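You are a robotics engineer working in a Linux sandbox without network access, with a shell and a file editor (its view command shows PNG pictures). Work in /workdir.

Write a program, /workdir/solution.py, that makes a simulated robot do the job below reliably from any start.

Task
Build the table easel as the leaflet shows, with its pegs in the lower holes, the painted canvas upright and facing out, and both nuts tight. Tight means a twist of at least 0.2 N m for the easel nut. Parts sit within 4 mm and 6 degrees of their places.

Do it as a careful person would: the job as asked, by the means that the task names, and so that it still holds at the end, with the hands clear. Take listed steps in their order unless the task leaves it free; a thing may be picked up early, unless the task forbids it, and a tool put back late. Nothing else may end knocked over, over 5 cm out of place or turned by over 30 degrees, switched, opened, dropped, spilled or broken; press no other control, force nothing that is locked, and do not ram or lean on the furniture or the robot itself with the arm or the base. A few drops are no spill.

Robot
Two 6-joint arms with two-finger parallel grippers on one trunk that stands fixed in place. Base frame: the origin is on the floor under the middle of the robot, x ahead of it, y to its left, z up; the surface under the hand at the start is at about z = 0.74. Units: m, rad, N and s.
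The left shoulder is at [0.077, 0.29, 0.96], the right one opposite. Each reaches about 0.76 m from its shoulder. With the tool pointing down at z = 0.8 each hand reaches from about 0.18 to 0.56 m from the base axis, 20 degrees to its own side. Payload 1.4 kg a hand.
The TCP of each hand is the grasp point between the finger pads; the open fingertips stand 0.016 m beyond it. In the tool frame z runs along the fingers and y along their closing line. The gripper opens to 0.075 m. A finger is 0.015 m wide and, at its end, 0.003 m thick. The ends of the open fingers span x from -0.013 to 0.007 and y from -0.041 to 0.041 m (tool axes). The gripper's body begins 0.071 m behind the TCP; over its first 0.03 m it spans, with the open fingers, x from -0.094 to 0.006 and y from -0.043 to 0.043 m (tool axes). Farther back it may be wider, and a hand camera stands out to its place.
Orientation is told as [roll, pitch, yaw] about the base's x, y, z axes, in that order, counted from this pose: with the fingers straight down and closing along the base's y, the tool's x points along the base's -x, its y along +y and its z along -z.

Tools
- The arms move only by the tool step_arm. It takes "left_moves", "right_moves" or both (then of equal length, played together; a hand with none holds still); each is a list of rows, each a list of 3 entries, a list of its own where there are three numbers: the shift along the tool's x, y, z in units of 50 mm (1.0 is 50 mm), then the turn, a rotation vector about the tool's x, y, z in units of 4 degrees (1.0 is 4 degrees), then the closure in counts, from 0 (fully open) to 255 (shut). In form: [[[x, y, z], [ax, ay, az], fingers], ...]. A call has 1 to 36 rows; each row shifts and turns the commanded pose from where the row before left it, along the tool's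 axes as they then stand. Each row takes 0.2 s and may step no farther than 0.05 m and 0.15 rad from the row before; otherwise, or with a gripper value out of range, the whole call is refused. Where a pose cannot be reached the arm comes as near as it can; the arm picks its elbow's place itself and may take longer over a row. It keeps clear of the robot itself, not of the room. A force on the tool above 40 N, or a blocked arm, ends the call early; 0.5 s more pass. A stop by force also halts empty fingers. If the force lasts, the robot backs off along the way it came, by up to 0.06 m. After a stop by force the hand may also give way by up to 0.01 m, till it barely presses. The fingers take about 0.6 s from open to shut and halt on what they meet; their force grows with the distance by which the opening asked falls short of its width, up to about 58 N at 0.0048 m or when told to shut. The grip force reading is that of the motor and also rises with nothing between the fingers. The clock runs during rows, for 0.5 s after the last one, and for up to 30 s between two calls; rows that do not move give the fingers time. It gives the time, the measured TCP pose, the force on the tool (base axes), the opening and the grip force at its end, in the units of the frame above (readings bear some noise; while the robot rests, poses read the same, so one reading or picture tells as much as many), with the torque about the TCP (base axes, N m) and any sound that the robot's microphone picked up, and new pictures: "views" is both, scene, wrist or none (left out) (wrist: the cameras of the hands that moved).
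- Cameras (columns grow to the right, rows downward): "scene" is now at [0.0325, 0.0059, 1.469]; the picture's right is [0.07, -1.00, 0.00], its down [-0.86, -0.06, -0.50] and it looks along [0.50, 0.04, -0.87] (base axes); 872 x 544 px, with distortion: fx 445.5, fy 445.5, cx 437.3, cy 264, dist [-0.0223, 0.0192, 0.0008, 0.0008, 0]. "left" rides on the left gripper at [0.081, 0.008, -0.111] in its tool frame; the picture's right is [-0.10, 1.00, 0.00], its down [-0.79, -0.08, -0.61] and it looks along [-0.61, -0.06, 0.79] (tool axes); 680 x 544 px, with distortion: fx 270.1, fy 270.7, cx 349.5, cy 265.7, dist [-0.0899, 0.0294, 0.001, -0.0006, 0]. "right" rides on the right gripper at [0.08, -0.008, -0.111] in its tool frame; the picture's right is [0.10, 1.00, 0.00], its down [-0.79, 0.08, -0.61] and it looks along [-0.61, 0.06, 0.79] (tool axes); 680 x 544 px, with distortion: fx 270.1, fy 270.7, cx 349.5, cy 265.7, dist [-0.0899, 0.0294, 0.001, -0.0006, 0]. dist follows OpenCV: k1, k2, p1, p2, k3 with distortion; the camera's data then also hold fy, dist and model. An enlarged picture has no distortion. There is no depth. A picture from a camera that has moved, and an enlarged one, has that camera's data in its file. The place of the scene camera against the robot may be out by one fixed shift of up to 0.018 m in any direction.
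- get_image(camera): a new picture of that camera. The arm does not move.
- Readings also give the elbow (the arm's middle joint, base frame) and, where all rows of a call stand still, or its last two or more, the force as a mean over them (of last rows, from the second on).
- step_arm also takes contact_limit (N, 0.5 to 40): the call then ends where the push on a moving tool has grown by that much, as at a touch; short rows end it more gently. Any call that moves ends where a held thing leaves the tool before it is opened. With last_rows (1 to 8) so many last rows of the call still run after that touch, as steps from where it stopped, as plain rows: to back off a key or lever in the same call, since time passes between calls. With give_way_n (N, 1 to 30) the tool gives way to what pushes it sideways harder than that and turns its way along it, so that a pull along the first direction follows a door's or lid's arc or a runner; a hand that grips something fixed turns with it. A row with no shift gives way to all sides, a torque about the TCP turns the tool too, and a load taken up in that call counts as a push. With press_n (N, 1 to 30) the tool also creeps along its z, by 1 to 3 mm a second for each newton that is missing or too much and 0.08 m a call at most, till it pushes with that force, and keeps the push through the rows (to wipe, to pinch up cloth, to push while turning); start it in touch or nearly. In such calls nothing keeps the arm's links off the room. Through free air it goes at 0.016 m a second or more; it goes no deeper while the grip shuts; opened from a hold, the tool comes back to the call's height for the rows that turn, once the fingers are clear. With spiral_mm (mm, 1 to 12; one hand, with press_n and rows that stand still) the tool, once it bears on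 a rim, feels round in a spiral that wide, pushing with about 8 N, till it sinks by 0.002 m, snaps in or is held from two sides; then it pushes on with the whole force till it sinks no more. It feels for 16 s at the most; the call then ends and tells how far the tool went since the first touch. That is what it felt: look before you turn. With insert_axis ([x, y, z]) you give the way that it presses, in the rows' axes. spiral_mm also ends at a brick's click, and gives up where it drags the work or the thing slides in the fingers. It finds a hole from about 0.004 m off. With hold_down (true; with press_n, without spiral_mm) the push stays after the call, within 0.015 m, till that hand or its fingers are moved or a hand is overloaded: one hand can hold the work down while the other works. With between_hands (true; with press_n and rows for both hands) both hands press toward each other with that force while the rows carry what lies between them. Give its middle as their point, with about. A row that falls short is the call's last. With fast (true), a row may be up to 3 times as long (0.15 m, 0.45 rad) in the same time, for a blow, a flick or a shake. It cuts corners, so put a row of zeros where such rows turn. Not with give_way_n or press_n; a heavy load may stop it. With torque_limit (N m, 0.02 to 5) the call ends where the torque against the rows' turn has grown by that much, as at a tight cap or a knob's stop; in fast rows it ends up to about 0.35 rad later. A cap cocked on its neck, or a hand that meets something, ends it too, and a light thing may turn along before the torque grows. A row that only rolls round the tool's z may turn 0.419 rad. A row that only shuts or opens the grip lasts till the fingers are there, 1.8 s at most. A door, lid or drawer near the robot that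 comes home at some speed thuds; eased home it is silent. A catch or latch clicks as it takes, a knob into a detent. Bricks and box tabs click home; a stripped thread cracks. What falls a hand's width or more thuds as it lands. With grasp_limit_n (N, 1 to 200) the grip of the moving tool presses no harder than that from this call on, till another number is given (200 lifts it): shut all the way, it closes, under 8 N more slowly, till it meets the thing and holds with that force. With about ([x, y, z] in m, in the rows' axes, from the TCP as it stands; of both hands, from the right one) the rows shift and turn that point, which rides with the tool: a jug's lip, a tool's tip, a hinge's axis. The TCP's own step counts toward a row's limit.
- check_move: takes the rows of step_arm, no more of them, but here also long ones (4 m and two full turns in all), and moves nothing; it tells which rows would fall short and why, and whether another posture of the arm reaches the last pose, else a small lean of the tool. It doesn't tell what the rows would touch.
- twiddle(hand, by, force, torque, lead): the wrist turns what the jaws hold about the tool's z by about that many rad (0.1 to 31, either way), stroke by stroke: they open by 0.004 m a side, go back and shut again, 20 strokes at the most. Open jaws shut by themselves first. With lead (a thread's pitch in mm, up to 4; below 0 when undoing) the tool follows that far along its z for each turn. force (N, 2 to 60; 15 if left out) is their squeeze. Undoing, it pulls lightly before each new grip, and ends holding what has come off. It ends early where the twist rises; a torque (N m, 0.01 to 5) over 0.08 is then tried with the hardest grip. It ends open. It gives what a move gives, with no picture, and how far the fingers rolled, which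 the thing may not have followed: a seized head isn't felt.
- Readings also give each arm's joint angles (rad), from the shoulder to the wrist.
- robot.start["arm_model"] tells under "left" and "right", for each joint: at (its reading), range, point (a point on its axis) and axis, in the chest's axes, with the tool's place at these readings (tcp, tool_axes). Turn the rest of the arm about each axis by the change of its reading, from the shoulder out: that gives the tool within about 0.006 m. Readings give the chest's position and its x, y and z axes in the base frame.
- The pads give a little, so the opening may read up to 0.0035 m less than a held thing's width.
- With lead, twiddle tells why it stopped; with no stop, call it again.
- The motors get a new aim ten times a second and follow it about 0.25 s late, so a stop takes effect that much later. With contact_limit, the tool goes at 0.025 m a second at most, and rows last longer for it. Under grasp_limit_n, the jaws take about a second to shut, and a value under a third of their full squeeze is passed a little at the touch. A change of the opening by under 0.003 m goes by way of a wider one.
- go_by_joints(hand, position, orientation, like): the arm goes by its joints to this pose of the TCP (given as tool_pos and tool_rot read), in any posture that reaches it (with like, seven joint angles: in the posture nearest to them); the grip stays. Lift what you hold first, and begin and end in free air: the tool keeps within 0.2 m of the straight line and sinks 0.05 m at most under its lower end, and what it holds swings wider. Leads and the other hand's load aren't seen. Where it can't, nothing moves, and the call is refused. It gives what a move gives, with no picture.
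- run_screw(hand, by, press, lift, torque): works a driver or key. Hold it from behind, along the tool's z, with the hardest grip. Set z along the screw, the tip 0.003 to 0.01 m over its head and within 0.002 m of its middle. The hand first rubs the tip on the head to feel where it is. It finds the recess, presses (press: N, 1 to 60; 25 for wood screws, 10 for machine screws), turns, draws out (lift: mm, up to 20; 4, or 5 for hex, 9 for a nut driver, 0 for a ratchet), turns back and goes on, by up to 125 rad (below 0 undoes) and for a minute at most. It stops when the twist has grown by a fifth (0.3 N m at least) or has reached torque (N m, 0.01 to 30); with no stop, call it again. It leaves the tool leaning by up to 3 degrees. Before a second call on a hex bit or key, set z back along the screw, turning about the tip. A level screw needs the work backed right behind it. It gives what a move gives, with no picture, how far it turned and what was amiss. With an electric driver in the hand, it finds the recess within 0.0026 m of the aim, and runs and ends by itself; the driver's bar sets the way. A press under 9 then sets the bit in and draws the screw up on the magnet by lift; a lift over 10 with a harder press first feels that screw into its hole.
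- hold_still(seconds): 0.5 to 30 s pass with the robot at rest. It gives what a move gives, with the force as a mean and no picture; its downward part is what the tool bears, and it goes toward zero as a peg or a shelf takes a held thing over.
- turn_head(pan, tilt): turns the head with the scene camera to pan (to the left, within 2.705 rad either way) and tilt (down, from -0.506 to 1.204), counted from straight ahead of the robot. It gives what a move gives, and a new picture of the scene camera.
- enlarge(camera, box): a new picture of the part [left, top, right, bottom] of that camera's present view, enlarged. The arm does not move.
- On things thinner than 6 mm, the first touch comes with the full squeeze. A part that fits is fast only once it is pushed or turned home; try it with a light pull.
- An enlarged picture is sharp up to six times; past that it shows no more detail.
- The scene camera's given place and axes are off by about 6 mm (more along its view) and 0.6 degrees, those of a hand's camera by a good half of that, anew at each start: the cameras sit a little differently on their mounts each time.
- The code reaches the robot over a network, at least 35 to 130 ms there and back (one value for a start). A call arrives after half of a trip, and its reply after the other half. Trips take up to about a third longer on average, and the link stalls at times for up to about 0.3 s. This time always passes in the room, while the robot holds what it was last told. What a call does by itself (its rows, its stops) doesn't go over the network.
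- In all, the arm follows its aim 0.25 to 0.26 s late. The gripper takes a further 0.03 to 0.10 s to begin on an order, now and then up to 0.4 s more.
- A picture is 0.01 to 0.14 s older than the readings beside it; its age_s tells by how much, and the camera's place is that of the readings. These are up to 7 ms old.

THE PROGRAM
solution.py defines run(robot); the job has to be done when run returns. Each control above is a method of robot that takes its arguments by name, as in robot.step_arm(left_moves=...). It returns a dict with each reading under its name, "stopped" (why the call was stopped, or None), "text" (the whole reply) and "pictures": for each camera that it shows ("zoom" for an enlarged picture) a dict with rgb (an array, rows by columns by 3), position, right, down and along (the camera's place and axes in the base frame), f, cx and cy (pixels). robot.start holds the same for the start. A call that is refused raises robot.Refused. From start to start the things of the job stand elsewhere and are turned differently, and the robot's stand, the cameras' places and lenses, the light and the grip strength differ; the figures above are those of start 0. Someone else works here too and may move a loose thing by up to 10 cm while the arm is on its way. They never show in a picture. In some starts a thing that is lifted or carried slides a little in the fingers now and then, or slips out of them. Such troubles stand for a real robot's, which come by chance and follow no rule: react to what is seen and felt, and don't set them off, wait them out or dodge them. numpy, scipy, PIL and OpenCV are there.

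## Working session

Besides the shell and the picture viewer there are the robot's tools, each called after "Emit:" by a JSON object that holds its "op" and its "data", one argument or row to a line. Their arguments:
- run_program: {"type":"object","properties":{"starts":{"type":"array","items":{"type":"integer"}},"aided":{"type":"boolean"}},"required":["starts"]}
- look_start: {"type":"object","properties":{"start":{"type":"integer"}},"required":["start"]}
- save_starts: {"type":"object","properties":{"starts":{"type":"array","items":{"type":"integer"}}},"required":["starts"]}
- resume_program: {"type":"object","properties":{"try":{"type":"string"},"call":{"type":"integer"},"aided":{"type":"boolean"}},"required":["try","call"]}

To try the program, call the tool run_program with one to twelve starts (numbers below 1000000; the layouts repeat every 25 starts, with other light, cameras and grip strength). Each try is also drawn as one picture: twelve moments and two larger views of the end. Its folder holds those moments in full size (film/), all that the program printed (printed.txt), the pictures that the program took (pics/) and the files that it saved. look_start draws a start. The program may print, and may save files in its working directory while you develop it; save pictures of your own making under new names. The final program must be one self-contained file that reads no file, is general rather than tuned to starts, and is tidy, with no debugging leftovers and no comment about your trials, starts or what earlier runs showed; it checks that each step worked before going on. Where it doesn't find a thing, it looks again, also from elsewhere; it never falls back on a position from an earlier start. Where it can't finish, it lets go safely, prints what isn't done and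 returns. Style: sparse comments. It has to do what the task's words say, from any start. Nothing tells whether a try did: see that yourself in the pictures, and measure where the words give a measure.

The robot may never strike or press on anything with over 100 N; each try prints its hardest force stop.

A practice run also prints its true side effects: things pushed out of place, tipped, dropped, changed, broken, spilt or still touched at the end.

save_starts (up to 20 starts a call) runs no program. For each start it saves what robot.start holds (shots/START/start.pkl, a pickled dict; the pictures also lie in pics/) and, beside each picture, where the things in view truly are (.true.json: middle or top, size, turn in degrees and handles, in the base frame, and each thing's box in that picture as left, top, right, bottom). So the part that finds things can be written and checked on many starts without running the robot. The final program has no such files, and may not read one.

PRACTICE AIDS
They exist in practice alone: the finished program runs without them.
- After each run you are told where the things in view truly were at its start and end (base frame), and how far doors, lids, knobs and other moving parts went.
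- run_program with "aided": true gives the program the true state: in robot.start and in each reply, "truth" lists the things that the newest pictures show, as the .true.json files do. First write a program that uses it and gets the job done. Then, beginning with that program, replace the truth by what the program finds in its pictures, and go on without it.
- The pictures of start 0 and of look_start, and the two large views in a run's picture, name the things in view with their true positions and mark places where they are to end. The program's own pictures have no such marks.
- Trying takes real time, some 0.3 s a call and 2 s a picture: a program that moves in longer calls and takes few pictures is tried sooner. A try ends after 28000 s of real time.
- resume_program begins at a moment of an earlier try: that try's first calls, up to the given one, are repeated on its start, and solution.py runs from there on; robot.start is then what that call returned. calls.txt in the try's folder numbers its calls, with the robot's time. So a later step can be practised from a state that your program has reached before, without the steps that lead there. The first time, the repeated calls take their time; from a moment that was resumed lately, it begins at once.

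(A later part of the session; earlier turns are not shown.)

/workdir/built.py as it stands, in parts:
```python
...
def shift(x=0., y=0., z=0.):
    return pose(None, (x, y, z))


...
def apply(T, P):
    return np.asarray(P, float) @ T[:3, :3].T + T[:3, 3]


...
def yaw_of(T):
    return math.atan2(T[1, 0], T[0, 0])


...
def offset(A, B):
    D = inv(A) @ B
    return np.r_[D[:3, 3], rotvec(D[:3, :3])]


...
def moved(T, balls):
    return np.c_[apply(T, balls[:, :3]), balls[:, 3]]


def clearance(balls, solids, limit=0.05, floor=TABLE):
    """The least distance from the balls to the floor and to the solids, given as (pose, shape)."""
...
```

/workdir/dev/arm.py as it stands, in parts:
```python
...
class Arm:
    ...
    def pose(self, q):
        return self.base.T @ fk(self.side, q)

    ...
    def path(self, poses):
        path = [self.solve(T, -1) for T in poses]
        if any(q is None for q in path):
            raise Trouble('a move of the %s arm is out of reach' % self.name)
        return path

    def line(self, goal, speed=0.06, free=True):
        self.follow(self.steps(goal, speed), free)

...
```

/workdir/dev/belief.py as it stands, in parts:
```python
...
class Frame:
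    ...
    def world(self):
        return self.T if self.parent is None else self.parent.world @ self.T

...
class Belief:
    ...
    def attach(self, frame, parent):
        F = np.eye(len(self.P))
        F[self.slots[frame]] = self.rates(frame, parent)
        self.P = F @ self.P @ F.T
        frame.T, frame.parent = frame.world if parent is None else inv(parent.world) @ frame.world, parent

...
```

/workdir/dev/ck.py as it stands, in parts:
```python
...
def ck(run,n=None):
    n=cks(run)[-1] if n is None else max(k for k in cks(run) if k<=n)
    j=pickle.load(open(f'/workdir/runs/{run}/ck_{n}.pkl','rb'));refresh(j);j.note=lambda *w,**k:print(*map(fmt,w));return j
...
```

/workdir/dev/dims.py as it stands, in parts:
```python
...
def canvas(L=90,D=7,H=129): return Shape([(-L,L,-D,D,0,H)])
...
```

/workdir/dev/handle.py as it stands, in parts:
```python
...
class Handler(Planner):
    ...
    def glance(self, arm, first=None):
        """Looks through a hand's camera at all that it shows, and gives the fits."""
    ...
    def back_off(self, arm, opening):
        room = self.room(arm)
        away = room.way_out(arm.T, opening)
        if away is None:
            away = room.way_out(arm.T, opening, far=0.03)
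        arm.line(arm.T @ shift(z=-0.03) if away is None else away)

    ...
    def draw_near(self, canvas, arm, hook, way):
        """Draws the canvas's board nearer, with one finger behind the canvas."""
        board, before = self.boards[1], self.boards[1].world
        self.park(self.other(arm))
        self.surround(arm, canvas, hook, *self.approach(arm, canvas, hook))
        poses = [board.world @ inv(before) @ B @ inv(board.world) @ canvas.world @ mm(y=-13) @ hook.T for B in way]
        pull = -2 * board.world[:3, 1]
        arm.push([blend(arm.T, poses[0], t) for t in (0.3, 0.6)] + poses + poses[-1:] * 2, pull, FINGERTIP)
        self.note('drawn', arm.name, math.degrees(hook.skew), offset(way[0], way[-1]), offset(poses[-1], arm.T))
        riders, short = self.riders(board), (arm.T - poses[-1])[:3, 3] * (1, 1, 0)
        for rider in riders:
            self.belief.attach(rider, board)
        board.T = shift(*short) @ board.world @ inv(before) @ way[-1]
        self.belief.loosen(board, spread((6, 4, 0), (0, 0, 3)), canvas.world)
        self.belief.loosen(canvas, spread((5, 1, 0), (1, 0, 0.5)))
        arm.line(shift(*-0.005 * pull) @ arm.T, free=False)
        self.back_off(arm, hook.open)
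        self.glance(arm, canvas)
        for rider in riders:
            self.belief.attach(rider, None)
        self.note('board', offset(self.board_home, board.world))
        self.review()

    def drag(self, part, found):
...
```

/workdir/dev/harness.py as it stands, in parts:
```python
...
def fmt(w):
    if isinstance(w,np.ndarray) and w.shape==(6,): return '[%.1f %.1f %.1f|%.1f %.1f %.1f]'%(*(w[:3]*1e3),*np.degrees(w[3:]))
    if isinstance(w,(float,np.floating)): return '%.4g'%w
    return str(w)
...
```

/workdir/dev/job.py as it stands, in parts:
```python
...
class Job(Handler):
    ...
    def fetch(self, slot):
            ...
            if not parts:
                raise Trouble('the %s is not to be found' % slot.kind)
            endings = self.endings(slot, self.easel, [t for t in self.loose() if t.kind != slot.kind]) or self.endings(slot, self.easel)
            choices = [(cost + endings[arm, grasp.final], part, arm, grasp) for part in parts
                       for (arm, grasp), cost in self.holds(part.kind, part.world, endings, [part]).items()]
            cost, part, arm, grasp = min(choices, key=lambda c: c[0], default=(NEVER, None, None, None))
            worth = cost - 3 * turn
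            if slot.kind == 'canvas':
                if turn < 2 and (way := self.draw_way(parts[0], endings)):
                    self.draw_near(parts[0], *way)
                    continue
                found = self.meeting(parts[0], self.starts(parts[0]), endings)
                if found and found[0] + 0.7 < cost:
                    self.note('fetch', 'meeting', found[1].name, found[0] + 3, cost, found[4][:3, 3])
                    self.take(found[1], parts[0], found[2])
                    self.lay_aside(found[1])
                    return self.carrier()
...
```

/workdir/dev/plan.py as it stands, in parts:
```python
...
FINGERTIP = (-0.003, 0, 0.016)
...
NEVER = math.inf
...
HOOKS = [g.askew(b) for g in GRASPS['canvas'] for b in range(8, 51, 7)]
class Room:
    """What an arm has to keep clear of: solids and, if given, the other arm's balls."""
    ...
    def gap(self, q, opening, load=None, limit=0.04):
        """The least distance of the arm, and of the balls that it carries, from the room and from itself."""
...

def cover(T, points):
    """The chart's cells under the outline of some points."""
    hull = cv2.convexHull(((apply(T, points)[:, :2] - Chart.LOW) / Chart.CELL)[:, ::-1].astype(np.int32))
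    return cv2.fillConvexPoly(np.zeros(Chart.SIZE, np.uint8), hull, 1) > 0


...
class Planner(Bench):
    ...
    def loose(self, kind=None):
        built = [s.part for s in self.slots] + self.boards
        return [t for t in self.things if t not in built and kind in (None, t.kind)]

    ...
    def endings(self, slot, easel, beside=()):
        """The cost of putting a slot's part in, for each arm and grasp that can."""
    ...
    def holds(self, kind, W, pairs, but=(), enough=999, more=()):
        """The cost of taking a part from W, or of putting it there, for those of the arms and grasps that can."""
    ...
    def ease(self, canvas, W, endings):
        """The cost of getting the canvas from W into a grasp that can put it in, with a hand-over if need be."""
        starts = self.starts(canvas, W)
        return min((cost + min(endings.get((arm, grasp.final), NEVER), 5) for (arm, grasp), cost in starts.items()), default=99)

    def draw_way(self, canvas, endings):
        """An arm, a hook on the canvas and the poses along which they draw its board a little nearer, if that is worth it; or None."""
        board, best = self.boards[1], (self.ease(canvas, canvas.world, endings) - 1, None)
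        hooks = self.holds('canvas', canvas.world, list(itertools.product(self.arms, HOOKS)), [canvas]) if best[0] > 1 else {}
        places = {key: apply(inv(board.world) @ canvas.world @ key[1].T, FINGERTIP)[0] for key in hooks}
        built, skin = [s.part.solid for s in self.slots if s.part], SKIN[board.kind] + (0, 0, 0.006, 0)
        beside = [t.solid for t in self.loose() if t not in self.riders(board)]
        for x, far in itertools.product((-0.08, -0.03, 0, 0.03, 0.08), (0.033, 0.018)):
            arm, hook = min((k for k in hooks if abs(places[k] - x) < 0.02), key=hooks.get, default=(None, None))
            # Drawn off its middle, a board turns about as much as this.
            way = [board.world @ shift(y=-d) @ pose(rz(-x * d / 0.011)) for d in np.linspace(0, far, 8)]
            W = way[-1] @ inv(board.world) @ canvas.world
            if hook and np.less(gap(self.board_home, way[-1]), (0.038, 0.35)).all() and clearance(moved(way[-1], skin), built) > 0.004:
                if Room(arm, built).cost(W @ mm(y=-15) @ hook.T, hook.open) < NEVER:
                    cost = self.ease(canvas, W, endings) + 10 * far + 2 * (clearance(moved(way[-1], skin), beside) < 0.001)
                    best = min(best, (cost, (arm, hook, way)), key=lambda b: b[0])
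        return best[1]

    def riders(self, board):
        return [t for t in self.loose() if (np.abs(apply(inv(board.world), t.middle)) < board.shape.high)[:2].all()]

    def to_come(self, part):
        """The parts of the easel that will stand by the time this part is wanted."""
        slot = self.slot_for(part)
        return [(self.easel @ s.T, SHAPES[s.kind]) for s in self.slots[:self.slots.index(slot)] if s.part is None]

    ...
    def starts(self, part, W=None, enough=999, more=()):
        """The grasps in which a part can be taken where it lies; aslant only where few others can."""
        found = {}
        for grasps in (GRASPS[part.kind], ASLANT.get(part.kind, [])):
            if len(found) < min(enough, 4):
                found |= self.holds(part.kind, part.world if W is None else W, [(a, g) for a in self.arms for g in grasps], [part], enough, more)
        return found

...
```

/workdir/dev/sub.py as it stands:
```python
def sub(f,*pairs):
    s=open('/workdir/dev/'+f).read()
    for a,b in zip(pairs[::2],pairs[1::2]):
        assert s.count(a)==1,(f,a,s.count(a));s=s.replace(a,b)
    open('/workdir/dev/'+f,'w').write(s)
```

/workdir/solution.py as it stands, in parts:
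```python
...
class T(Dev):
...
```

Emit:
{"op": "run_program", "data": {
  "starts": [17,11,10,6,13,15,21,23]
}}

```text
start 17: the program ran to its end; ended at 82 s after 50 calls; force stops 0; side effects: none; picture: runs/040_start17/film.png
truly, at the start (base frame, m): easel cross rail middle [0.499, 0.189, 0.749], turned 46.0 degrees; easel foot middle [0.665, 0.132, 0.766], turned -7.0 degrees; easel upright middle [0.455, 0.425, 0.76], turned 0.0 degrees; ledge peg middle [0.489, -0.175, 0.752], turned -88.0 degrees; easel foot middle [0.524, -0.017, 0.772], turned -144.0 degrees; easel upright middle [0.505, 0.425, 0.76], turned 0.0 degrees; ledge peg middle [0.491, -0.23, 0.752], turned -88.0 degrees; easel ledge middle [0.583, 0.387, 0.764], turned -74.0 degrees; painted canvas middle [0.719, -0.138, 0.81], turned -88.0 degrees; easel head rail middle [0.736, 0.415, 0.756], turned -25.0 degrees; easel nut middle [0.402, -0.155, 0.747], turned -67.0 degrees; easel nut middle [0.523, -0.3, 0.747], turned -79.0 degrees; canvas board middle [0.601, -0.142, 0.758], turned -88.0 degrees; upright board middle [0.58, 0.425, 0.747], turned -90.0 degrees
truly, at the end (base frame, m): easel cross rail middle [0.499, 0.189, 0.749], turned 46.0 degrees; easel foot middle [0.665, 0.132, 0.766], turned -7.0 degrees; easel upright middle [0.455, 0.425, 0.76], turned 0.0 degrees; ledge peg middle [0.489, -0.175, 0.752], turned -88.0 degrees; easel foot middle [0.524, -0.017, 0.772], turned -144.0 degrees; easel upright middle [0.505, 0.425, 0.76], turned 0.0 degrees; ledge peg middle [0.491, -0.23, 0.752], turned -88.0 degrees; easel ledge middle [0.583, 0.387, 0.764], turned -74.0 degrees; painted canvas middle [0.719, -0.138, 0.81], turned -88.0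 degrees; easel head rail middle [0.736, 0.415, 0.756], turned -25.0 degrees; easel nut middle [0.402, -0.155, 0.747], turned -67.0 degrees; easel nut middle [0.523, -0.3, 0.747], turned -79.0 degrees; green rag middle [0.523, -0.593, 0.758], its own corners [[0.456, -0.654, 0.743], [0.492, -0.582, 0.741], [0.553, -0.465, 0.741], [0.514, -0.64, 0.744]], 27% lying open
end 50 74 s sim, 139 s real

start 11: the program ran to its end; ended at 124 s after 73 calls; force stops 0; side effects: none; picture: runs/040_start11/film.png
truly, at the start (base frame, m): easel cross rail middle [0.551, 0.124, 0.749], turned 165.0 degrees; easel foot middle [0.507, -0.013, 0.769], turned 56.0 degrees; easel upright middle [0.448, 0.344, 0.76], turned 5.0 degrees; ledge peg middle [0.467, -0.225, 0.752], turned -90.0 degrees; easel foot middle [0.543, -0.369, 0.766], turned -87.0 degrees; easel upright middle [0.498, 0.349, 0.76], turned 5.0 degrees; ledge peg middle [0.467, -0.28, 0.752], turned -90.0 degrees; easel ledge middle [0.576, 0.355, 0.764], turned -85.0 degrees; painted canvas middle [0.698, -0.195, 0.81], turned -90.0 degrees; easel head rail middle [0.735, 0.326, 0.756], turned -178.0 degrees; easel nut middle [0.632, 0.037, 0.747], turned -71.0 degrees; green rag middle [0.523, -0.643, 0.758], its own corners [[0.456, -0.705, 0.743], [0.492, -0.633, 0.741], [0.552, -0.515, 0.741], [0.513, -0.69, 0.744]], 27% lying open; upright board middle [0.573, 0.355, 0.747], turned -85.0 degrees
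truly, at the end (base frame, m): easel cross rail middle [0.551, 0.124, 0.749], turned 165.0 degrees; easel foot middle [0.48, 0.0, 0.769], turned 49.0 degrees; easel upright middle [0.448, 0.344, 0.76], turned 5.0 degrees; ledge peg middle [0.43, -0.237, 0.752], turned -81.0 degrees; easel foot middle [0.543, -0.369, 0.766], turned -87.0 degrees; easel upright middle [0.498, 0.349, 0.76], turned 5.0 degrees; ledge peg middle [0.439, -0.292, 0.753], turned -81.0 degrees; easel ledge middle [0.576, 0.355, 0.764], turned -85.0 degrees; painted canvas middle [0.655, -0.171, 0.81], turned -81.0 degrees; easel head rail middle [0.735, 0.326, 0.756], turned -178.0 degrees; easel nut middle [0.632, 0.037, 0.747], turned -71.0 degrees
end 73 109 s sim, 197 s real

start 10: the program ran to its end; ended at 118 s after 73 calls; force stops 0; side effects: none; picture: runs/040_start10/film.png
truly, at the start (base frame, m): easel cross rail middle [0.771, -0.126, 0.749], turned -93.0 degrees; easel foot middle [0.468, -0.056, 0.769], turned -142.0 degrees; easel upright middle [0.443, 0.295, 0.76], turned 2.0 degrees; ledge peg middle [0.467, -0.275, 0.752], turned -90.0 degrees; easel foot middle [0.532, -0.215, 0.772], turned -90.0 degrees; easel upright middle [0.493, 0.297, 0.76], turned 2.0 degrees; ledge peg middle [0.467, -0.33, 0.752], turned -90.0 degrees; easel ledge middle [0.564, 0.213, 0.762], turned 106.0 degrees; painted canvas middle [0.698, -0.245, 0.81], turned -90.0 degrees; easel head rail middle [0.7, 0.347, 0.758], turned 48.0 degrees; easel nut middle [0.536, 0.064, 0.747], turned 145.0 degrees; easel nut middle [0.49, -0.44, 0.747], turned -161.0 degrees; upright board middle [0.568, 0.299, 0.747], turned -88.0 degrees; green rag middle [0.523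, -0.693, 0.758], its own corners [[0.456, -0.755, 0.743], [0.492, -0.683, 0.741], [0.552, -0.565, 0.741], [0.513, -0.74, 0.744]], 27% lying open
truly, at the end (base frame, m): easel cross rail middle [0.771, -0.126, 0.749], turned -93.0 degrees; easel foot middle [0.437, -0.06, 0.769], turned -161.0 degrees; easel upright middle [0.443, 0.295, 0.76], turned 2.0 degrees; ledge peg middle [0.432, -0.286, 0.752], turned -81.0 degrees; easel foot middle [0.488, -0.216, 0.772], turned -81.0 degrees; easel upright middle [0.493, 0.297, 0.76], turned 2.0 degrees; ledge peg middle [0.441, -0.341, 0.753], turned -81.0 degrees; easel ledge middle [0.564, 0.213, 0.762], turned 106.0 degrees; painted canvas middle [0.656, -0.22, 0.81], turned -81.0 degrees; easel head rail middle [0.7, 0.347, 0.758], turned 48.0 degrees; easel nut middle [0.536, 0.064, 0.747], turned 145.0 degrees; easel nut middle [0.49, -0.44, 0.747], turned -161.0 degrees
end 73 105 s sim, 189 s real

start 6: the program ran to its end; ended at 139 s after 69 calls; force stops 0; side effects: easel canvas is still touched; picture: runs/040_start6/film.png
truly, at the start (base frame, m): easel cross rail middle [0.459, -0.067, 0.749], turned -85.0 degrees; easel foot middle [0.661, -0.069, 0.766], turned -29.0 degrees; easel upright middle [0.417, 0.214, 0.76], turned -3.0 degrees; ledge peg middle [0.417, -0.375, 0.752], turned -90.0 degrees; easel foot middle [0.556, -0.567, 0.766], turned 90.0 degrees; easel upright middle [0.467, 0.212, 0.76], turned -3.0 degrees; ledge peg middle [0.417, -0.43, 0.752], turned -90.0 degrees; easel ledge middle [0.533, -0.023, 0.75], turned 91.0 degrees; painted canvas middle [0.648, -0.345, 0.81], turned -90.0 degrees; easel head rail middle [0.709, 0.147, 0.755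], turned 105.0 degrees; easel nut middle [0.529, -0.169, 0.747], turned 128.0 degrees; easel nut middle [0.529, -0.25, 0.753], turned 140.0 degrees; green rag middle [0.473, -0.793, 0.758], its own corners [[0.406, -0.855, 0.743], [0.442, -0.783, 0.741], [0.502, -0.665, 0.741], [0.463, -0.84, 0.744]], 27% lying open; upright board middle [0.542, 0.208, 0.747], turned -93.0 degrees
truly, at the end (base frame, m): easel cross rail middle [0.459, -0.067, 0.749], turned -85.0 degrees; easel foot middle [0.661, -0.069, 0.766], turned -29.0 degrees; easel upright middle [0.417, 0.214, 0.76], turned -3.0 degrees; ledge peg middle [0.373, -0.384, 0.753], turned -80.0 degrees; easel foot middle [0.556, -0.567, 0.766], turned 90.0 degrees; easel upright middle [0.467, 0.212, 0.76], turned -3.0 degrees; ledge peg middle [0.381, -0.439, 0.753], turned -80.0 degrees; easel ledge middle [0.533, -0.023, 0.75], turned 91.0 degrees; painted canvas middle [0.593, -0.319, 0.852], turned -81.0 degrees; easel head rail middle [0.709, 0.147, 0.755], turned 105.0 degrees; easel nut middle [0.529, -0.169, 0.747], turned 128.0 degrees; easel nut middle [0.463, -0.243, 0.753], turned 149.0 degrees; canvas board middle [0.479, -0.336, 0.758], turned -80.0 degrees; table easel leaflet middle [0.912, -0.083, 0.873], turned -90.0 degrees
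end 69 139 s sim, 195 s real

start 13: the program ran to its end; ended at 116 s after 48 calls; force stops 0; side effects: easel canvas is still touched; picture: runs/040_start13/film.png
truly, at the start (base frame, m): easel cross rail middle [0.599, 0.186, 0.749], turned -16.0 degrees; easel foot middle [0.429, 0.0, 0.77], turned 9.0 degrees; easel upright middle [0.337, 0.418, 0.76], turned 3.0 degrees; ledge peg middle [0.374, -0.182, 0.752], turned -91.0 degrees; easel foot middle [0.338, 0.177, 0.766], turned -170.0 degrees; easel upright middle [0.387, 0.42, 0.76], turned 3.0 degrees; ledge peg middle [0.373, -0.237, 0.752], turned -91.0 degrees; easel ledge middle [0.646, 0.498, 0.75], turned 86.0 degrees; painted canvas middle [0.605, -0.156, 0.81], turned -91.0 degrees; easel head rail middle [0.498, 0.503, 0.757], turned -163.0 degrees; easel nut middle [0.345, 0.026, 0.747], turned -36.0 degrees; easel nut middle [0.523, -0.242, 0.753], turned 172.0 degrees; upright board middle [0.462, 0.424, 0.747], turned -87.0 degrees; canvas board middle [0.487, -0.154, 0.758], turned -91.0 degrees
truly, at the end (base frame, m): easel cross rail middle [0.599, 0.186, 0.749], turned -16.0 degrees; easel foot middle [0.425, 0.003, 0.77], turned 7.0 degrees; easel upright middle [0.337, 0.418, 0.76], turned 3.0 degrees; ledge peg middle [0.372, -0.18, 0.752], turned -89.0 degrees; easel foot middle [0.338, 0.177, 0.766], turned -170.0 degrees; easel upright middle [0.387, 0.42, 0.76], turned 3.0 degrees; ledge peg middle [0.372, -0.235, 0.752], turned -89.0 degrees; easel ledge middle [0.646, 0.498, 0.75], turned 86.0 degrees; painted canvas middle [0.599, -0.152, 0.839], turned -89.0 degrees; easel head rail middle [0.498, 0.503, 0.757], turned -163.0 degrees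; easel nut middle [0.345, 0.026, 0.747], turned -36.0 degrees; easel nut middle [0.523, -0.236, 0.753], turned 174.0 degrees; canvas board middle [0.485, -0.149, 0.758], turned -89.0 degrees; table easel leaflet middle [0.868, 0.13, 0.873], turned -83.0 degrees; green rag middle [0.423, -0.593, 0.758], its own corners [[0.356, -0.654, 0.743], [0.392, -0.582, 0.741], [0.453, -0.465, 0.741], [0.414, -0.64, 0.744]], 27% lying open
end 48 116 s sim, 168 s real

start 15: the program ran to its end; ended at 150 s after 71 calls; force stops 0; side effects: easel canvas is still touched; picture: runs/040_start15/film.png
truly, at the start (base frame, m): easel cross rail middle [0.491, 0.084, 0.749], turned 153.0 degrees; easel foot middle [0.444, -0.11, 0.772], turned -91.0 degrees; easel upright middle [0.341, 0.376, 0.76], turned -2.0 degrees; ledge peg middle [0.376, -0.234, 0.752], turned -91.0 degrees; easel foot middle [0.462, -0.397, 0.769], turned -158.0 degrees; easel upright middle [0.391, 0.374, 0.76], turned -2.0 degrees; ledge peg middle [0.375, -0.289, 0.752], turned -91.0 degrees; easel ledge middle [0.539, 0.367, 0.765], turned 115.0 degrees; painted canvas middle [0.608, -0.209, 0.81], turned -91.0 degrees; easel head rail middle [0.549, 0.227, 0.75], turned 3.0 degrees; easel nut middle [0.301, -0.339, 0.747], turned 44.0 degrees; easel nut middle [0.36, 0.059, 0.747], turned 22.0 degrees; canvas board middle [0.49, -0.207, 0.758], turned -91.0 degrees; upright board middle [0.466, 0.371, 0.747], turned -92.0 degrees
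truly, at the end (base frame, m): easel cross rail middle [0.491, 0.084, 0.749], turned 153.0 degrees; easel foot middle [0.387, -0.113, 0.772], turned -82.0 degrees; easel upright middle [0.341, 0.376, 0.76], turned -2.0 degrees; ledge peg middle [0.34, -0.246, 0.752], turned -81.0 degrees; easel foot middle [0.45, -0.396, 0.769], turned -150.0 degrees; easel upright middle [0.391, 0.374, 0.76], turned -2.0 degrees; ledge peg middle [0.348, -0.301, 0.753], turned -81.0 degrees; easel ledge middle [0.539, 0.367, 0.765], turned 115.0 degrees; painted canvas middle [0.564, -0.182, 0.854], turned -81.0 degrees; easel head rail middle [0.549, 0.227, 0.75], turned 3.0 degrees; easel nut middle [0.301, -0.339, 0.747], turned 44.0 degrees; easel nut middle [0.36, 0.059, 0.747], turned 22.0 degrees; canvas board middle [0.447, -0.2, 0.758], turned -81.0 degrees; table easel leaflet middle [0.84, 0.11, 0.873], turned -104.0 degrees; green rag middle [0.423, -0.643, 0.758], its own corners [[0.356, -0.705, 0.743], [0.392, -0.633, 0.741], [0.452, -0.515, 0.741], [0.413, -0.69, 0.744]], 27% lying open
end 71 150 s sim, 203 s real

start 21: the program ran to its end; ended at 194 s after 100 calls; force stops 0; side effects: easel canvas is still touched; picture: runs/040_start21/film.png
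truly, at the start (base frame, m): easel cross rail middle [0.627, -0.021, 0.749], turned -27.0 degrees; easel foot middle [0.431, -0.173, 0.772], turned 160.0 degrees; easel upright middle [0.35, 0.275, 0.76], turned -7.0 degrees; ledge peg middle [0.373, -0.322, 0.752], turned -89.0 degrees; easel foot middle [0.369, -0.006, 0.766], turned 82.0 degrees; easel upright middle [0.399, 0.269, 0.76], turned -7.0 degrees; ledge peg middle [0.373, -0.377, 0.752], turned -89.0 degrees; easel ledge middle [0.478, 0.185, 0.763], turned 74.0 degrees; painted canvas middle [0.603, -0.29, 0.81], turned -89.0 degrees; easel head rail middle [0.551, 0.352, 0.753], turned -15.0 degrees; easel nut middle [0.407, -0.419, 0.75], turned 67.0 degrees; easel nut middle [0.385, -0.473, 0.747], turned -56.0 degrees; canvas board middle [0.485, -0.292, 0.758], turned -89.0 degrees; upright board middle [0.474, 0.26, 0.747], turned -97.0 degrees
truly, at the end (base frame, m): easel cross rail middle [0.627, -0.021, 0.749], turned -27.0 degrees; easel foot middle [0.403, -0.169, 0.772], turned 155.0 degrees; easel upright middle [0.35, 0.275, 0.76], turned -7.0 degrees; ledge peg middle [0.34, -0.319, 0.753], turned -92.0 degrees; easel foot middle [0.369, -0.006, 0.766], turned 82.0 degrees; easel upright middle [0.399, 0.269, 0.76], turned -7.0 degrees; ledge peg middle [0.339, -0.374, 0.753], turned -92.0 degrees; easel ledge middle [0.478, 0.185, 0.763], turned 74.0 degrees; painted canvas middle [0.563, -0.297, 0.857], turned -92.0 degrees; easel head rail middle [0.551, 0.352, 0.753], turned -15.0 degrees; easel nut middle [0.408, -0.418, 0.75], turned 65.0 degrees; easel nut middle [0.385, -0.473, 0.747], turned -56.0 degrees; canvas board middle [0.453, -0.292, 0.758], turned -92.0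 degrees; table easel leaflet middle [0.843, -0.032, 0.873], turned -90.0 degrees
end 100 193 s sim, 248 s real

start 23: the program ran to its end; ended at 155 s after 72 calls; force stops 0; side effects: easel canvas is still touched; picture: runs/040_start23/film.png
truly, at the start (base frame, m): easel cross rail middle [0.539, 0.044, 0.749], turned 167.0 degrees; easel foot middle [0.475, -0.224, 0.772], turned -43.0 degrees; easel upright middle [0.332, 0.353, 0.76], turned -1.0 degrees; ledge peg middle [0.367, -0.224, 0.752], turned -90.0 degrees; easel foot middle [0.56, -0.414, 0.766], turned 103.0 degrees; easel upright middle [0.382, 0.352, 0.76], turned -1.0 degrees; ledge peg middle [0.367, -0.279, 0.752], turned -90.0 degrees; easel ledge middle [0.45, 0.272, 0.762], turned -95.0 degrees; painted canvas middle [0.598, -0.195, 0.81], turned -90.0 degrees; easel head rail middle [0.614, 0.336, 0.756], turned -35.0 degrees; easel nut middle [0.365, 0.122, 0.747], turned -51.0 degrees; easel nut middle [0.514, -0.027, 0.747], turned -146.0 degrees; green rag middle [0.423, -0.643, 0.758], its own corners [[0.356, -0.704, 0.743], [0.392, -0.632, 0.741], [0.453, -0.515, 0.741], [0.414, -0.69, 0.744]], 27% lying open; upright board middle [0.457, 0.351, 0.747], turned -91.0 degrees; canvas board middle [0.48, -0.195, 0.758], turned -90.0 degrees
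truly, at the end (base frame, m): easel cross rail middle [0.539, 0.044, 0.749], turned 167.0 degrees; easel foot middle [0.433, -0.218, 0.772], turned -33.0 degrees; easel upright middle [0.332, 0.353, 0.76], turned -1.0 degrees; ledge peg middle [0.327, -0.237, 0.752], turned -80.0 degrees; easel foot middle [0.56, -0.414, 0.766], turned 103.0 degrees; easel upright middle [0.382, 0.352, 0.76], turned -1.0 degrees; ledge peg middle [0.337, -0.291, 0.752], turned -80.0 degrees; easel ledge middle [0.45, 0.272, 0.762], turned -95.0 degrees; painted canvas middle [0.552, -0.168, 0.858], turned -80.0 degrees; easel nut middle [0.365, 0.122, 0.747], turned -51.0 degrees; easel nut middle [0.514, -0.027, 0.747], turned -146.0 degrees; canvas board middle [0.434, -0.188, 0.758], turned -80.0 degrees; green rag middle [0.423, -0.643, 0.758], its own corners [[0.356, -0.704, 0.743], [0.392, -0.632, 0.741], [0.453, -0.515, 0.741], [0.414, -0.69, 0.744]], 27% lying open; table easel leaflet middle [0.869, 0.112, 0.873], turned -96.0 degrees
end 72 155 s sim, 213 s real
```

```bash
cd /workdir/runs; for s in 17 11 10 6 13 15 21 23; do echo "== $s"; sed -n '/MARK ready/,$p' 040_start$s/log.txt | cut -c1-200; done
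```

```text
== 17
32 74s MARK ready 10:38:54 cpu 13 rss 227
32 74s TROUBLE no grasp was found for the canvas
38 74s TROUBLE no grasp was found for the canvas
44 74s TROUBLE no grasp was found for the canvas
== 11
32 71s MARK ready 10:38:21 cpu 12 rss 227
42 91s take canvas [0.3 -0.8 0.1|0.1 0.2 -0.2]
43 94s drawn right 36 [0.0 -33.0 0.0|0.0 -0.0 13.8] [0.7 5.9 3.2|-0.8 -0.4 0.8]
46 96s board [-4.4 -41.0 0.0|-0.0 0.0 9.3]
55 109s found [('foot', array([ 0.4871, -0.0096,  0.769 ]))] missing ['nut']
55 109s TROUBLE no grasp was found for the canvas
61 109s found [] missing ['nut']
61 109s TROUBLE no grasp was found for the canvas
67 109s found [] missing ['nut']
67 109s TROUBLE no grasp was found for the canvas
73 109s found [] missing ['nut']
== 10
33 70s MARK ready 10:38:20 cpu 13 rss 226
42 88s take canvas [-0.6 -0.9 -1.1|0.2 0.0 -0.1]
43 91s drawn right 36 [0.0 -33.0 0.0|0.0 0.0 13.8] [-1.1 2.9 0.5|-0.3 -0.1 0.3]
46 94s board [-5.3 -39.0 0.0|-0.0 -0.0 8.6]
55 105s found [('foot', array([ 0.431 , -0.0637,  0.7694]))] missing []
55 105s TROUBLE no grasp was found for the canvas
61 105s TROUBLE no grasp was found for the canvas
67 105s TROUBLE no grasp was found for the canvas
== 6
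32 72s MARK ready 10:38:26 cpu 13 rss 227
41 91s take canvas [-0.3 0.3 -0.2|-0.3 0.2 -0.1]
42 94s drawn right 29 [0.0 -33.0 0.0|0.0 -0.0 13.8] [0.1 5.5 3.5|-1.1 -0.1 0.8]
45 96s board [-6.5 -43.4 0.5|0.1 -0.0 9.5]
54 107s fetch canvas right 2.772 12 [-0.0066 -0.0005  0.1194] [ 0.5     0.1801 -0.8471]
61 128s take canvas [-1.0 1.0 0.5|-0.2 -0.1 0.1]
64 131s width 0.0178 0.014
65 135s leant 12 6.3 0.5 0.0143 [1.2 7.3 2.8|-1.4 -0.1 0.5]
68 139s width 0.0132 0.014
69 139s feel 0.5 [2.9 1.1 0.2|0.7 0.5 -0.1]
69 139s HOLDS right
69 139s MARK holds 10:39:58 cpu 24 rss 275
== 13
32 73s MARK ready 10:38:55 cpu 13 rss 226
32 73s fetch canvas left 4.712 2 [-0.0925  0.0006  0.114 ] [ 0.9397  0.0711 -0.3345]
41 105s take canvas [-0.6 -0.3 0.0|0.0 -0.1 -0.0]
43 108s width 0.0165 0.014
44 112s leant 12 4.9 0 0.0139 [3.3 5.3 1.7|-1.0 -0.0 1.1]
47 116s width 0.0133 0.014
48 116s feel 0.5 [1.7 0.9 -3.2|0.2 11.0 -1.2]
48 116s HOLDS left
48 116s MARK holds 10:40:02 cpu 27 rss 226
== 15
33 71s MARK ready 10:38:26 cpu 13 rss 227
43 100s take canvas [-0.8 1.0 -0.4|-0.1 -0.1 0.1]
44 103s drawn right 15 [0.0 -33.0 -0.0|-0.0 -0.0 13.8] [0.2 -5.0 3.1|1.2 0.4 0.1]
47 106s board [-5.6 -41.8 -0.0|0.0 -0.0 9.9]
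56 118s found [('foot', array([ 0.4518, -0.3979,  0.7691]))] missing []
56 118s fetch canvas left 2.014 16 [-0.0921  0.      0.1168] [ 0.766   0.     -0.6428]
66 145s take canvas [0.7 1.1 1.1|-0.2 -0.0 0.0]
68 147s width 0.0133 0.014
71 150s feel 0.5 [-0.1 0.0 -0.6|-0.1 -0.1 0.1]
71 150s HOLDS left
71 150s MARK holds 10:40:05 cpu 33 rss 275
== 21
33 71s MARK ready 10:38:50 cpu 13 rss 227
48 104s take canvas [-0.3 -1.0 1.9|0.3 -0.1 0.0]
49 107s drawn right 15 [0.0 -18.0 0.0|0.0 -0.0 -2.8] [-1.2 -1.9 0.7|0.5 -0.1 -0.5]
53 110s board [1.5 -16.4 0.0|0.0 0.0 -2.6]
70 145s take canvas [0.0 -0.5 -0.2|0.2 0.0 -0.1]
71 148s drawn right 15 [0.0 -18.0 0.0|0.0 0.0 0.0] [0.7 0.5 0.8|0.2 0.0 0.4]
75 152s board [-0.3 -34.9 0.0|0.0 -0.0 -2.4]
84 162s fetch canvas right 1.357 14 [-0.0056 -0.0004  0.1205] [ 0.342   0.1145 -0.9327]
93 184s take canvas [0.5 0.3 -0.7|-0.2 0.0 0.1]
95 186s width 0.0146 0.014
96 190s leant 7 4.9 0.5 0.0139 [-1.1 4.5 -1.9|-1.0 0.1 0.4]
99 193s width 0.0134 0.014
100 193s feel 0.5 [-0.7 -0.1 -1.4|0.3 -0.1 0.1]
100 193s HOLDS right
100 193s MARK holds 10:41:19 cpu 40 rss 275
== 23
33 73s MARK ready 10:38:56 cpu 13 rss 226
42 106s take canvas [0.1 0.4 -0.3|-0.2 -0.2 -0.1]
43 109s drawn left 8 [0.0 -33.0 -0.0|-0.0 -0.0 13.8] [8.4 -10.4 1.6|1.9 1.0 -1.5]
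46 112s board [-7.1 -45.9 -0.0|0.0 0.0 10.0]
55 124s fetch canvas left 1.949 17 [-0.0921  0.      0.1168] [ 0.766   0.     -0.6428]
67 150s take canvas [1.3 0.3 0.7|0.0 0.1 -0.2]
69 152s width 0.0134 0.014
72 155s feel 0.5 [-0.2 0.2 -0.8|0.1 -1.0 0.0]
72 155s HOLDS left
72 155s MARK holds 10:40:44 cpu 33 rss 275
```

```bash
cd /workdir/dev; export OMP_NUM_THREADS=1 OPENBLAS_NUM_THREADS=1; cat ck.py; cat /tmp/cv.py; ls ../runs/040_start1[017]/ck*; cat > /tmp/t1.py <<'E'
import sys;sys.path.insert(0,'/workdir/dev')
from ck import *
import time
for run,n in (('040_start17',32),('040_start11',32),('040_start10',33)):
    j=ck(run,n)
    c=j.loose('canvas')[0];b=j.boards[1]
    print(run,c.world[:3,3],np.degrees(yaw_of(c.world)),'site',j.site[:3,3])
    for clear in (False,True):
        if clear:j.things[:]=[t for t in j.things if t in j.boards or t is c]
        end=j.endings(j.slots[8],j.easel)
        hooks=j.holds('canvas', c.world, list(itertools.product(j.arms, HOOKS)), [c])
        print(' clear',clear,'endings',len(end),'hooks',len(hooks),sorted({(a.name,round(np.degrees(g.skew)),round(g.final.T[0,3]*100)) for a,g in hooks})[:12])
        for d,a in ((0,0),(0.02,0),(0.033,0),(0.042,0),(0.033,0.24),(0.042,0.16),(0.042,0.0),(0.042,-0.16),(0.04,0.4),(0.04,-0.4)):
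            W=b.world@shift(y=-d)@pose(rz(a))@inv(b.world)@c.world
            st=j.starts(c,W)
            print('   ',d,a,W[:2,3],len(st),sorted({(a.name,round(np.degrees(g.skew)),round(g.final.T[0,3]*100)) for a,g in st})[:5])
E
python /tmp/t1.py
```

```text
from mock import *
from harness import *
import glob,re
def cks(run):return sorted(int(re.findall(r'ck_(\d+)',f)[0]) for f in glob.glob(f'/workdir/runs/{run}/ck_*.pkl'))
def ck(run,n=None):
    n=cks(run)[-1] if n is None else max(k for k in cks(run) if k<=n)
    j=pickle.load(open(f'/workdir/runs/{run}/ck_{n}.pkl','rb'));refresh(j);j.note=lambda *w,**k:print(*map(fmt,w));return j
def show(j,name,extra=()):
    im=draw(j,name,[(j.easel,SITE)]+list(extra))
    for a in j.arms:
        for b in a.balls()[::3]:
            cv2.circle(im,(int(679-(b[1]+.76)/.002-0.5+10),int(419-50-(b[0]-.12)/.002)),max(1,int(b[3]/.002)),(90,200,90),1)
    return im
import sys;sys.path.insert(0,'/workdir/dev')
from fake import *
class F(Fake):
    def note(s,*w):
        if w[0] in('fetch','drawn','leant'):s.log.append(' '.join(map(fmt,w[:4])))
for n in eval(sys.argv[1]):
    t0=time.time();b=fake(n);b.__class__=F
    for s in b.slots[:8]:
        s.part=b.loose(s.kind)[0];s.part.T=b.site@s.T
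    try:a=b.fetch(b.slots[8]);r=a.name
    except Trouble as e:r=str(e)
    print(n,r,'%.0fs'%(time.time()-t0),' | '.join(b.log),flush=True)
../runs/040_start10/ck_33.pkl
../runs/040_start11/ck_32.pkl
../runs/040_start17/ck_32.pkl
040_start17 [ 0.7155 -0.139   0.7459] -88.0723376902524 site [0.5  0.15 0.74]
 clear False endings 22 hooks 32 [('right', 43, -2), ('right', 43, -1), ('right', 43, 0), ('right', 43, 1), ('right', 43, 2), ('right', 43, 3), ('right', 43, 4), ('right', 43, 8), ('right', 43, 9)]
    0 0 [ 0.7155 -0.139 ] 0 []
    0.02 0 [ 0.6955 -0.1396] 0 []
    0.033 0 [ 0.6825 -0.14  ] 0 []
    0.042 0 [ 0.6735 -0.1403] 0 []
    0.033 0.24 [ 0.6784 -0.1119] 4 [('left', 7, -9), ('left', 12, -9), ('left', 17, -9)]
    0.042 0.16 [ 0.6715 -0.1214] 2 [('left', 12, -9), ('left', 17, -9)]
    0.042 0.0 [ 0.6735 -0.1403] 0 []
    0.042 -0.16 [ 0.6725 -0.1592] 0 []
    0.04 0.4 [ 0.6649 -0.0943] 17 [('left', 0, -9), ('left', 0, -4), ('left', 7, -9), ('left', 7, -4), ('left', 12, -9)]
    0.04 -0.4 [ 0.6674 -0.1867] 76 [('right', 0, 4), ('right', 0, 9), ('right', 7, 1), ('right', 7, 2), ('right', 7, 3)]
 clear True endings 22 hooks 32 [('right', 43, -2), ('right', 43, -1), ('right', 43, 0), ('right', 43, 1), ('right', 43, 2), ('right', 43, 3), ('right', 43, 4), ('right', 43, 8), ('right', 43, 9)]
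    0 0 [ 0.7155 -0.139 ] 0 []
    0.02 0 [ 0.6955 -0.1396] 0 []
    0.033 0 [ 0.6825 -0.14  ] 0 []
    0.042 0 [ 0.6735 -0.1403] 0 []
    0.033 0.24 [ 0.6784 -0.1119] 4 [('left', 7, -9), ('left', 12, -9), ('left', 17, -9)]
    0.042 0.16 [ 0.6715 -0.1214] 2 [('left', 12, -9), ('left', 17, -9)]
    0.042 0.0 [ 0.6735 -0.1403] 0 []
    0.042 -0.16 [ 0.6725 -0.1592] 0 []
    0.04 0.4 [ 0.6649 -0.0943] 17 [('left', 0, -9), ('left', 0, -4), ('left', 7, -9), ('left', 7, -4), ('left', 12, -9)]
    0.04 -0.4 [ 0.6674 -0.1867] 76 [('right', 0, 4), ('right', 0, 9), ('right', 7, 1), ('right', 7, 2), ('right', 7, 3)]
040_start11 [ 0.7056 -0.2078  0.7459] -90.30296754558056 site [0.51 0.11 0.74]
 clear False endings 18 hooks 156 [('right', 36, -9), ('right', 36, -8), ('right', 36, -3), ('right', 36, -2), ('right', 36, -1), ('right', 36, 0), ('right', 36, 1), ('right', 36, 2), ('right', 36, 3), ('right', 36, 4), ('right', 36, 8), ('right', 36, 9)]
    0 0 [ 0.7056 -0.2078] 0 []
    0.02 0 [ 0.6856 -0.2077] 0 []
    0.033 0 [ 0.6726 -0.2076] 0 []
    0.042 0 [ 0.6636 -0.2075] 0 []
    0.033 0.24 [ 0.6696 -0.1793] 1 [('left', 17, -9)]
    0.042 0.16 [ 0.6623 -0.1886] 0 []
    0.042 0.0 [ 0.6636 -0.2075] 0 []
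    0.042 -0.16 [ 0.6619 -0.2264] 11 [('right', 17, -2), ('right', 17, -1), ('right', 17, 1), ('right', 17, 2), ('right', 17, 4)]
    0.04 0.4 [ 0.6568 -0.1612] 11 [('left', 0, -9), ('left', 7, -9), ('left', 12, -9), ('left', 12, -4), ('left', 17, -9)]
    0.04 -0.4 [ 0.6557 -0.2537] 146 [('right', 0, -2), ('right', 0, -1), ('right', 0, 1), ('right', 0, 2), ('right', 0, 3)]
 clear True endings 18 hooks 156 [('right', 36, -9), ('right', 36, -8), ('right', 36, -3), ('right', 36, -2), ('right', 36, -1), ('right', 36, 0), ('right', 36, 1), ('right', 36, 2), ('right', 36, 3), ('right', 36, 4), ('right', 36, 8), ('right', 36, 9)]
    0 0 [ 0.7056 -0.2078] 0 []
    0.02 0 [ 0.6856 -0.2077] 0 []
    0.033 0 [ 0.6726 -0.2076] 0 []
    0.042 0 [ 0.6636 -0.2075] 0 []
    0.033 0.24 [ 0.6696 -0.1793] 1 [('left', 17, -9)]
    0.042 0.16 [ 0.6623 -0.1886] 0 []
    0.042 0.0 [ 0.6636 -0.2075] 0 []
    0.042 -0.16 [ 0.6619 -0.2264] 11 [('right', 17, -2), ('right', 17, -1), ('right', 17, 1), ('right', 17, 2), ('right', 17, 4)]
    0.04 0.4 [ 0.6568 -0.1612] 11 [('left', 0, -9), ('left', 7, -9), ('left', 12, -9), ('left', 12, -4), ('left', 17, -9)]
    0.04 -0.4 [ 0.6557 -0.2537] 146 [('right', 0, -2), ('right', 0, -1), ('right', 0, 1), ('right', 0, 2), ('right', 0, 3)]
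040_start10 [ 0.6911 -0.2506  0.7458] -90.04064333179127 site [0.5  0.06 0.74]
 clear False endings 18 hooks 176 [('right', 36, -9), ('right', 36, -8), ('right', 36, -4), ('right', 36, -3), ('right', 36, -2), ('right', 36, -1), ('right', 36, 0), ('right', 36, 1), ('right', 36, 2), ('right', 36, 3), ('right', 36, 4), ('right', 36, 8)]
    0 0 [ 0.6911 -0.2506] 0 []
    0.02 0 [ 0.6711 -0.2505] 0 []
    0.033 0 [ 0.6581 -0.2505] 0 []
    0.042 0 [ 0.6491 -0.2505] 0 []
    0.033 0.24 [ 0.655  -0.2223] 2 [('left', 12, -9), ('left', 17, -9)]
    0.042 0.16 [ 0.6478 -0.2316] 0 []
    0.042 0.0 [ 0.6491 -0.2505] 0 []
    0.042 -0.16 [ 0.6474 -0.2694] 0 []
    0.04 0.4 [ 0.6422 -0.2042] 10 [('left', 0, -9), ('left', 7, -9), ('left', 12, -9), ('left', 12, -4), ('left', 17, -9)]
    0.04 -0.4 [ 0.6413 -0.2966] 120 [('right', 7, -2), ('right', 7, -1), ('right', 7, 1), ('right', 7, 2), ('right', 7, 3)]
 clear True endings 18 hooks 176 [('right', 36, -9), ('right', 36, -8), ('right', 36, -4), ('right', 36, -3), ('right', 36, -2), ('right', 36, -1), ('right', 36, 0), ('right', 36, 1), ('right', 36, 2), ('right', 36, 3), ('right', 36, 4), ('right', 36, 8)]
    0 0 [ 0.6911 -0.2506] 0 []
    0.02 0 [ 0.6711 -0.2505] 0 []
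    0.033 0 [ 0.6581 -0.2505] 0 []
    0.042 0 [ 0.6491 -0.2505] 0 []
    0.033 0.24 [ 0.655  -0.2223] 2 [('left', 12, -9), ('left', 17, -9)]
    0.042 0.16 [ 0.6478 -0.2316] 0 []
    0.042 0.0 [ 0.6491 -0.2505] 0 []
    0.042 -0.16 [ 0.6474 -0.2694] 0 []
    0.04 0.4 [ 0.6422 -0.2042] 10 [('left', 0, -9), ('left', 7, -9), ('left', 12, -9), ('left', 12, -4), ('left', 17, -9)]
    0.04 -0.4 [ 0.6413 -0.2966] 120 [('right', 7, -2), ('right', 7, -1), ('right', 7, 1), ('right', 7, 2), ('right', 7, 3)]
```

```bash
cd /workdir/dev; export OMP_NUM_THREADS=1 OPENBLAS_NUM_THREADS=1; cat > /tmp/e.py <<'E'
import sys;sys.path.insert(0,'/workdir/dev')
from sub import sub
s=open('/workdir/dev/plan.py').read()
a=s.index('    def draw_way(');b=s.index('    def riders(')
s=s[:a]+'''    def draw_way(self, canvas, endings):
        """An arm, a hook on the canvas and the poses along which they slide its board for a better reach, if that is worth it; or None.

        The board has to end near its place: a long pull at one end is followed by a push at the other, which turns it further."""
        board = self.boards[1]
        strayed = np.greater(gap(self.board_home, board.world), (0.041, 0.46)).any()
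        best = (NEVER if strayed else self.ease(canvas, canvas.world, endings) - 1.5, None)
        hooks = self.holds('canvas', canvas.world, list(itertools.product(self.arms, HOOKS)), [canvas]) if best[0] > 1.7 else {}
        places = {key: apply(inv(board.world) @ canvas.world @ key[1].T, FINGERTIP)[0] for key in hooks}
        built, skin = [s.part.solid for s in self.slots if s.part], SKIN[board.kind] + (0, 0, 0.006, 0)
        beside = [t.solid for t in self.loose() if t not in self.riders(board)]
        strokes = [(-0.012, 0), (-0.022, 0), (-0.032, 0), (-0.044, 0)] if strayed else [(0.018, 0), (0.032, 0), (0.05, -0.021), (0.06, -0.031)]
        for x, (far, back) in itertools.product((-0.084, 0, 0.084), strokes):
            arm, hook = min((k for k in hooks if abs(places[k] - x) < 0.02), key=hooks.get, default=(None, None))
            way = slid(board.world, x, far)
            end = slid(way[-1], -x, back)[-1]
            away = gap(self.board_home, end)
            least = 0.7 + 12 * away[0] + 1.2 * bool(back) + 100 * np.greater(away, (0.036, 0.42)).any()
            if hook and least < best[0] and (x or not back) and min(clearance(moved(B, skin), built) for B in (way[-1], end)) > 0.004:
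                if Room(arm, built).cost(way[-1] @ inv(board.world) @ canvas.world @ mm(y=-15 * np.sign(far)) @ hook.T, hook.open) < NEVER:
                    cost = least - 0.7 + self.ease(canvas, end @ inv(board.world) @ canvas.world, endings)
                    best = min(best, (cost + (clearance(moved(way[-1], skin), beside) < 0.001), (arm, hook, way)), key=lambda b: b[0])
        return best[1]

'''+s[b:]
s=s.replace('''def cover(T, points):''','''def slid(B, x, far):
    """The poses of the canvas's board while the canvas is pulled some way, x from its middle; below 0, it is pushed."""
    step, way = far / 7, [B]
    aside = 0.25 * max(step, 0) * np.sign(x)
    for _ in range(7):
        way.append(way[-1] @ shift(aside, 0.03 - step) @ pose(rz(-(x * step + 0.088 * aside) / 0.163 ** 2)) @ shift(y=-0.03))
    return way


def cover(T, points):''')
open('/workdir/dev/plan.py','w').write(s)
sub('handle.py','''        """Draws the canvas's board nearer, with one finger behind the canvas."""
        board, before = self.boards[1], self.boards[1].world
''','''        """Slides the canvas's board along a way, with the canvas between the open fingers."""
        board, before, sense = self.boards[1], self.boards[1].world, np.sign(offset(way[0], way[-1])[1])
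''','mm(y=-13) @ hook.T for B in way]','mm(y=13 * sense) @ hook.T for B in way]','pull = -2 * board.world[:3, 1]','pull = 2 * sense * board.world[:3, 1]',
'''        arm.line(shift(*-0.005 * pull) @ arm.T, free=False)
        self.back_off(arm, hook.open)
        self.glance(arm, canvas)
        for rider in riders:
            self.belief.attach(rider, None)
''','''        try:
            arm.line(shift(*-0.005 * pull) @ arm.T, free=False)
            self.back_off(arm, hook.open)
            self.glance(arm, canvas)
        finally:
            for rider in riders:
                self.belief.attach(rider, None)
''')
sub('job.py','if turn < 2 and (way','if turn < 4 and (way')
E
python /tmp/e.py; cat > /tmp/t1.py <<'E'
import sys;sys.path.insert(0,'/workdir/dev')
from ck import *
import time
for run,n in eval(sys.argv[1]):
    j=ck(run,n);c=j.loose('canvas')[0];b=j.boards[1];end=j.endings(j.slots[8],j.easel)
    for k in range(3):
        t=time.time();w=j.draw_way(c,end)
        print(run,'ease %.1f'%j.ease(c,c.world,end),fmt(offset(j.board_home,b.world)),w and (w[0].name,np.degrees(w[1].skew),fmt(offset(w[2][0],w[2][-1]))),'%.0fs'%(time.time()-t),flush=True)
        if not w:break
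        D=w[2][-1]@inv(b.world)
        for r in j.riders(b)+[b]:r.T=D@r.T
E
python /tmp/t1.py "[('040_start17',32),('040_start11',32),('040_start15',33)]" & python /tmp/t1.py "[('040_start10',33),('040_start6',32),('040_start23',33)]"; wait
```

```text
040_start17 ease 99.0 [0.1 0.2 0.0|-0.0 -0.0 0.0] ('right', np.float64(43.0), '[1.6 -60.2 0.0|0.0 0.0 -13.7]') 0s
040_start10 ease 99.0 [0.6 0.8 -0.0|-0.0 -0.0 -0.1] ('right', np.float64(36.0), '[-1.6 -60.2 0.0|0.0 0.0 13.7]') 1s
040_start17 ease 7.1 [1.7 -60.0 0.0|-0.0 -0.0 -13.7] None 1s
040_start11 ease 99.0 [0.0 0.5 -0.0|-0.0 -0.0 0.0] ('right', np.float64(36.0), '[-1.6 -60.2 -0.0|0.0 -0.0 13.7]') 1s
040_start10 ease 2.7 [-1.1 -59.4 -0.0|-0.0 -0.0 13.6] ('right', np.float64(22.0), '[0.9 12.0 0.0|0.0 0.0 2.2]') 2s
040_start11 ease 2.7 [-1.6 -59.7 -0.0|-0.0 -0.0 13.7] None 1s
040_start10 ease 2.7 [-3.0 -47.5 -0.0|-0.0 -0.0 15.8] None 1s
040_start6 ease 99.0 [0.5 0.5 -0.1|-0.0 -0.0 -0.3] ('right', np.float64(29.000000000000004), '[-1.6 -60.2 0.0|0.0 -0.0 13.7]') 4s
040_start6 ease 1.5 [-1.4 -59.7 -0.1|-0.0 -0.0 13.4] ('right', np.float64(8.0), '[0.0 22.0 0.0|0.0 0.0 0.0]') 4s
040_start6 ease 2.8 [-6.6 -38.3 -0.1|-0.0 -0.0 13.4] None 1s
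040_start15 ease 6.7 [0.2 0.8 0.0|-0.0 -0.0 0.1] ('right', np.float64(14.999999999999998), '[-2.4 -32.1 0.0|-0.0 -0.0 7.3]') 11s
040_start15 ease 2.3 [-2.1 -31.4 0.0|-0.0 -0.0 7.4] None 2s
040_start23 ease 4.6 [0.2 0.9 0.0|-0.0 -0.0 0.0] ('left', np.float64(8.0), '[-2.4 -32.1 -0.0|-0.0 -0.0 7.3]') 13s
040_start23 ease 2.2 [-2.2 -31.2 0.0|-0.0 -0.0 7.3] None 2s
```

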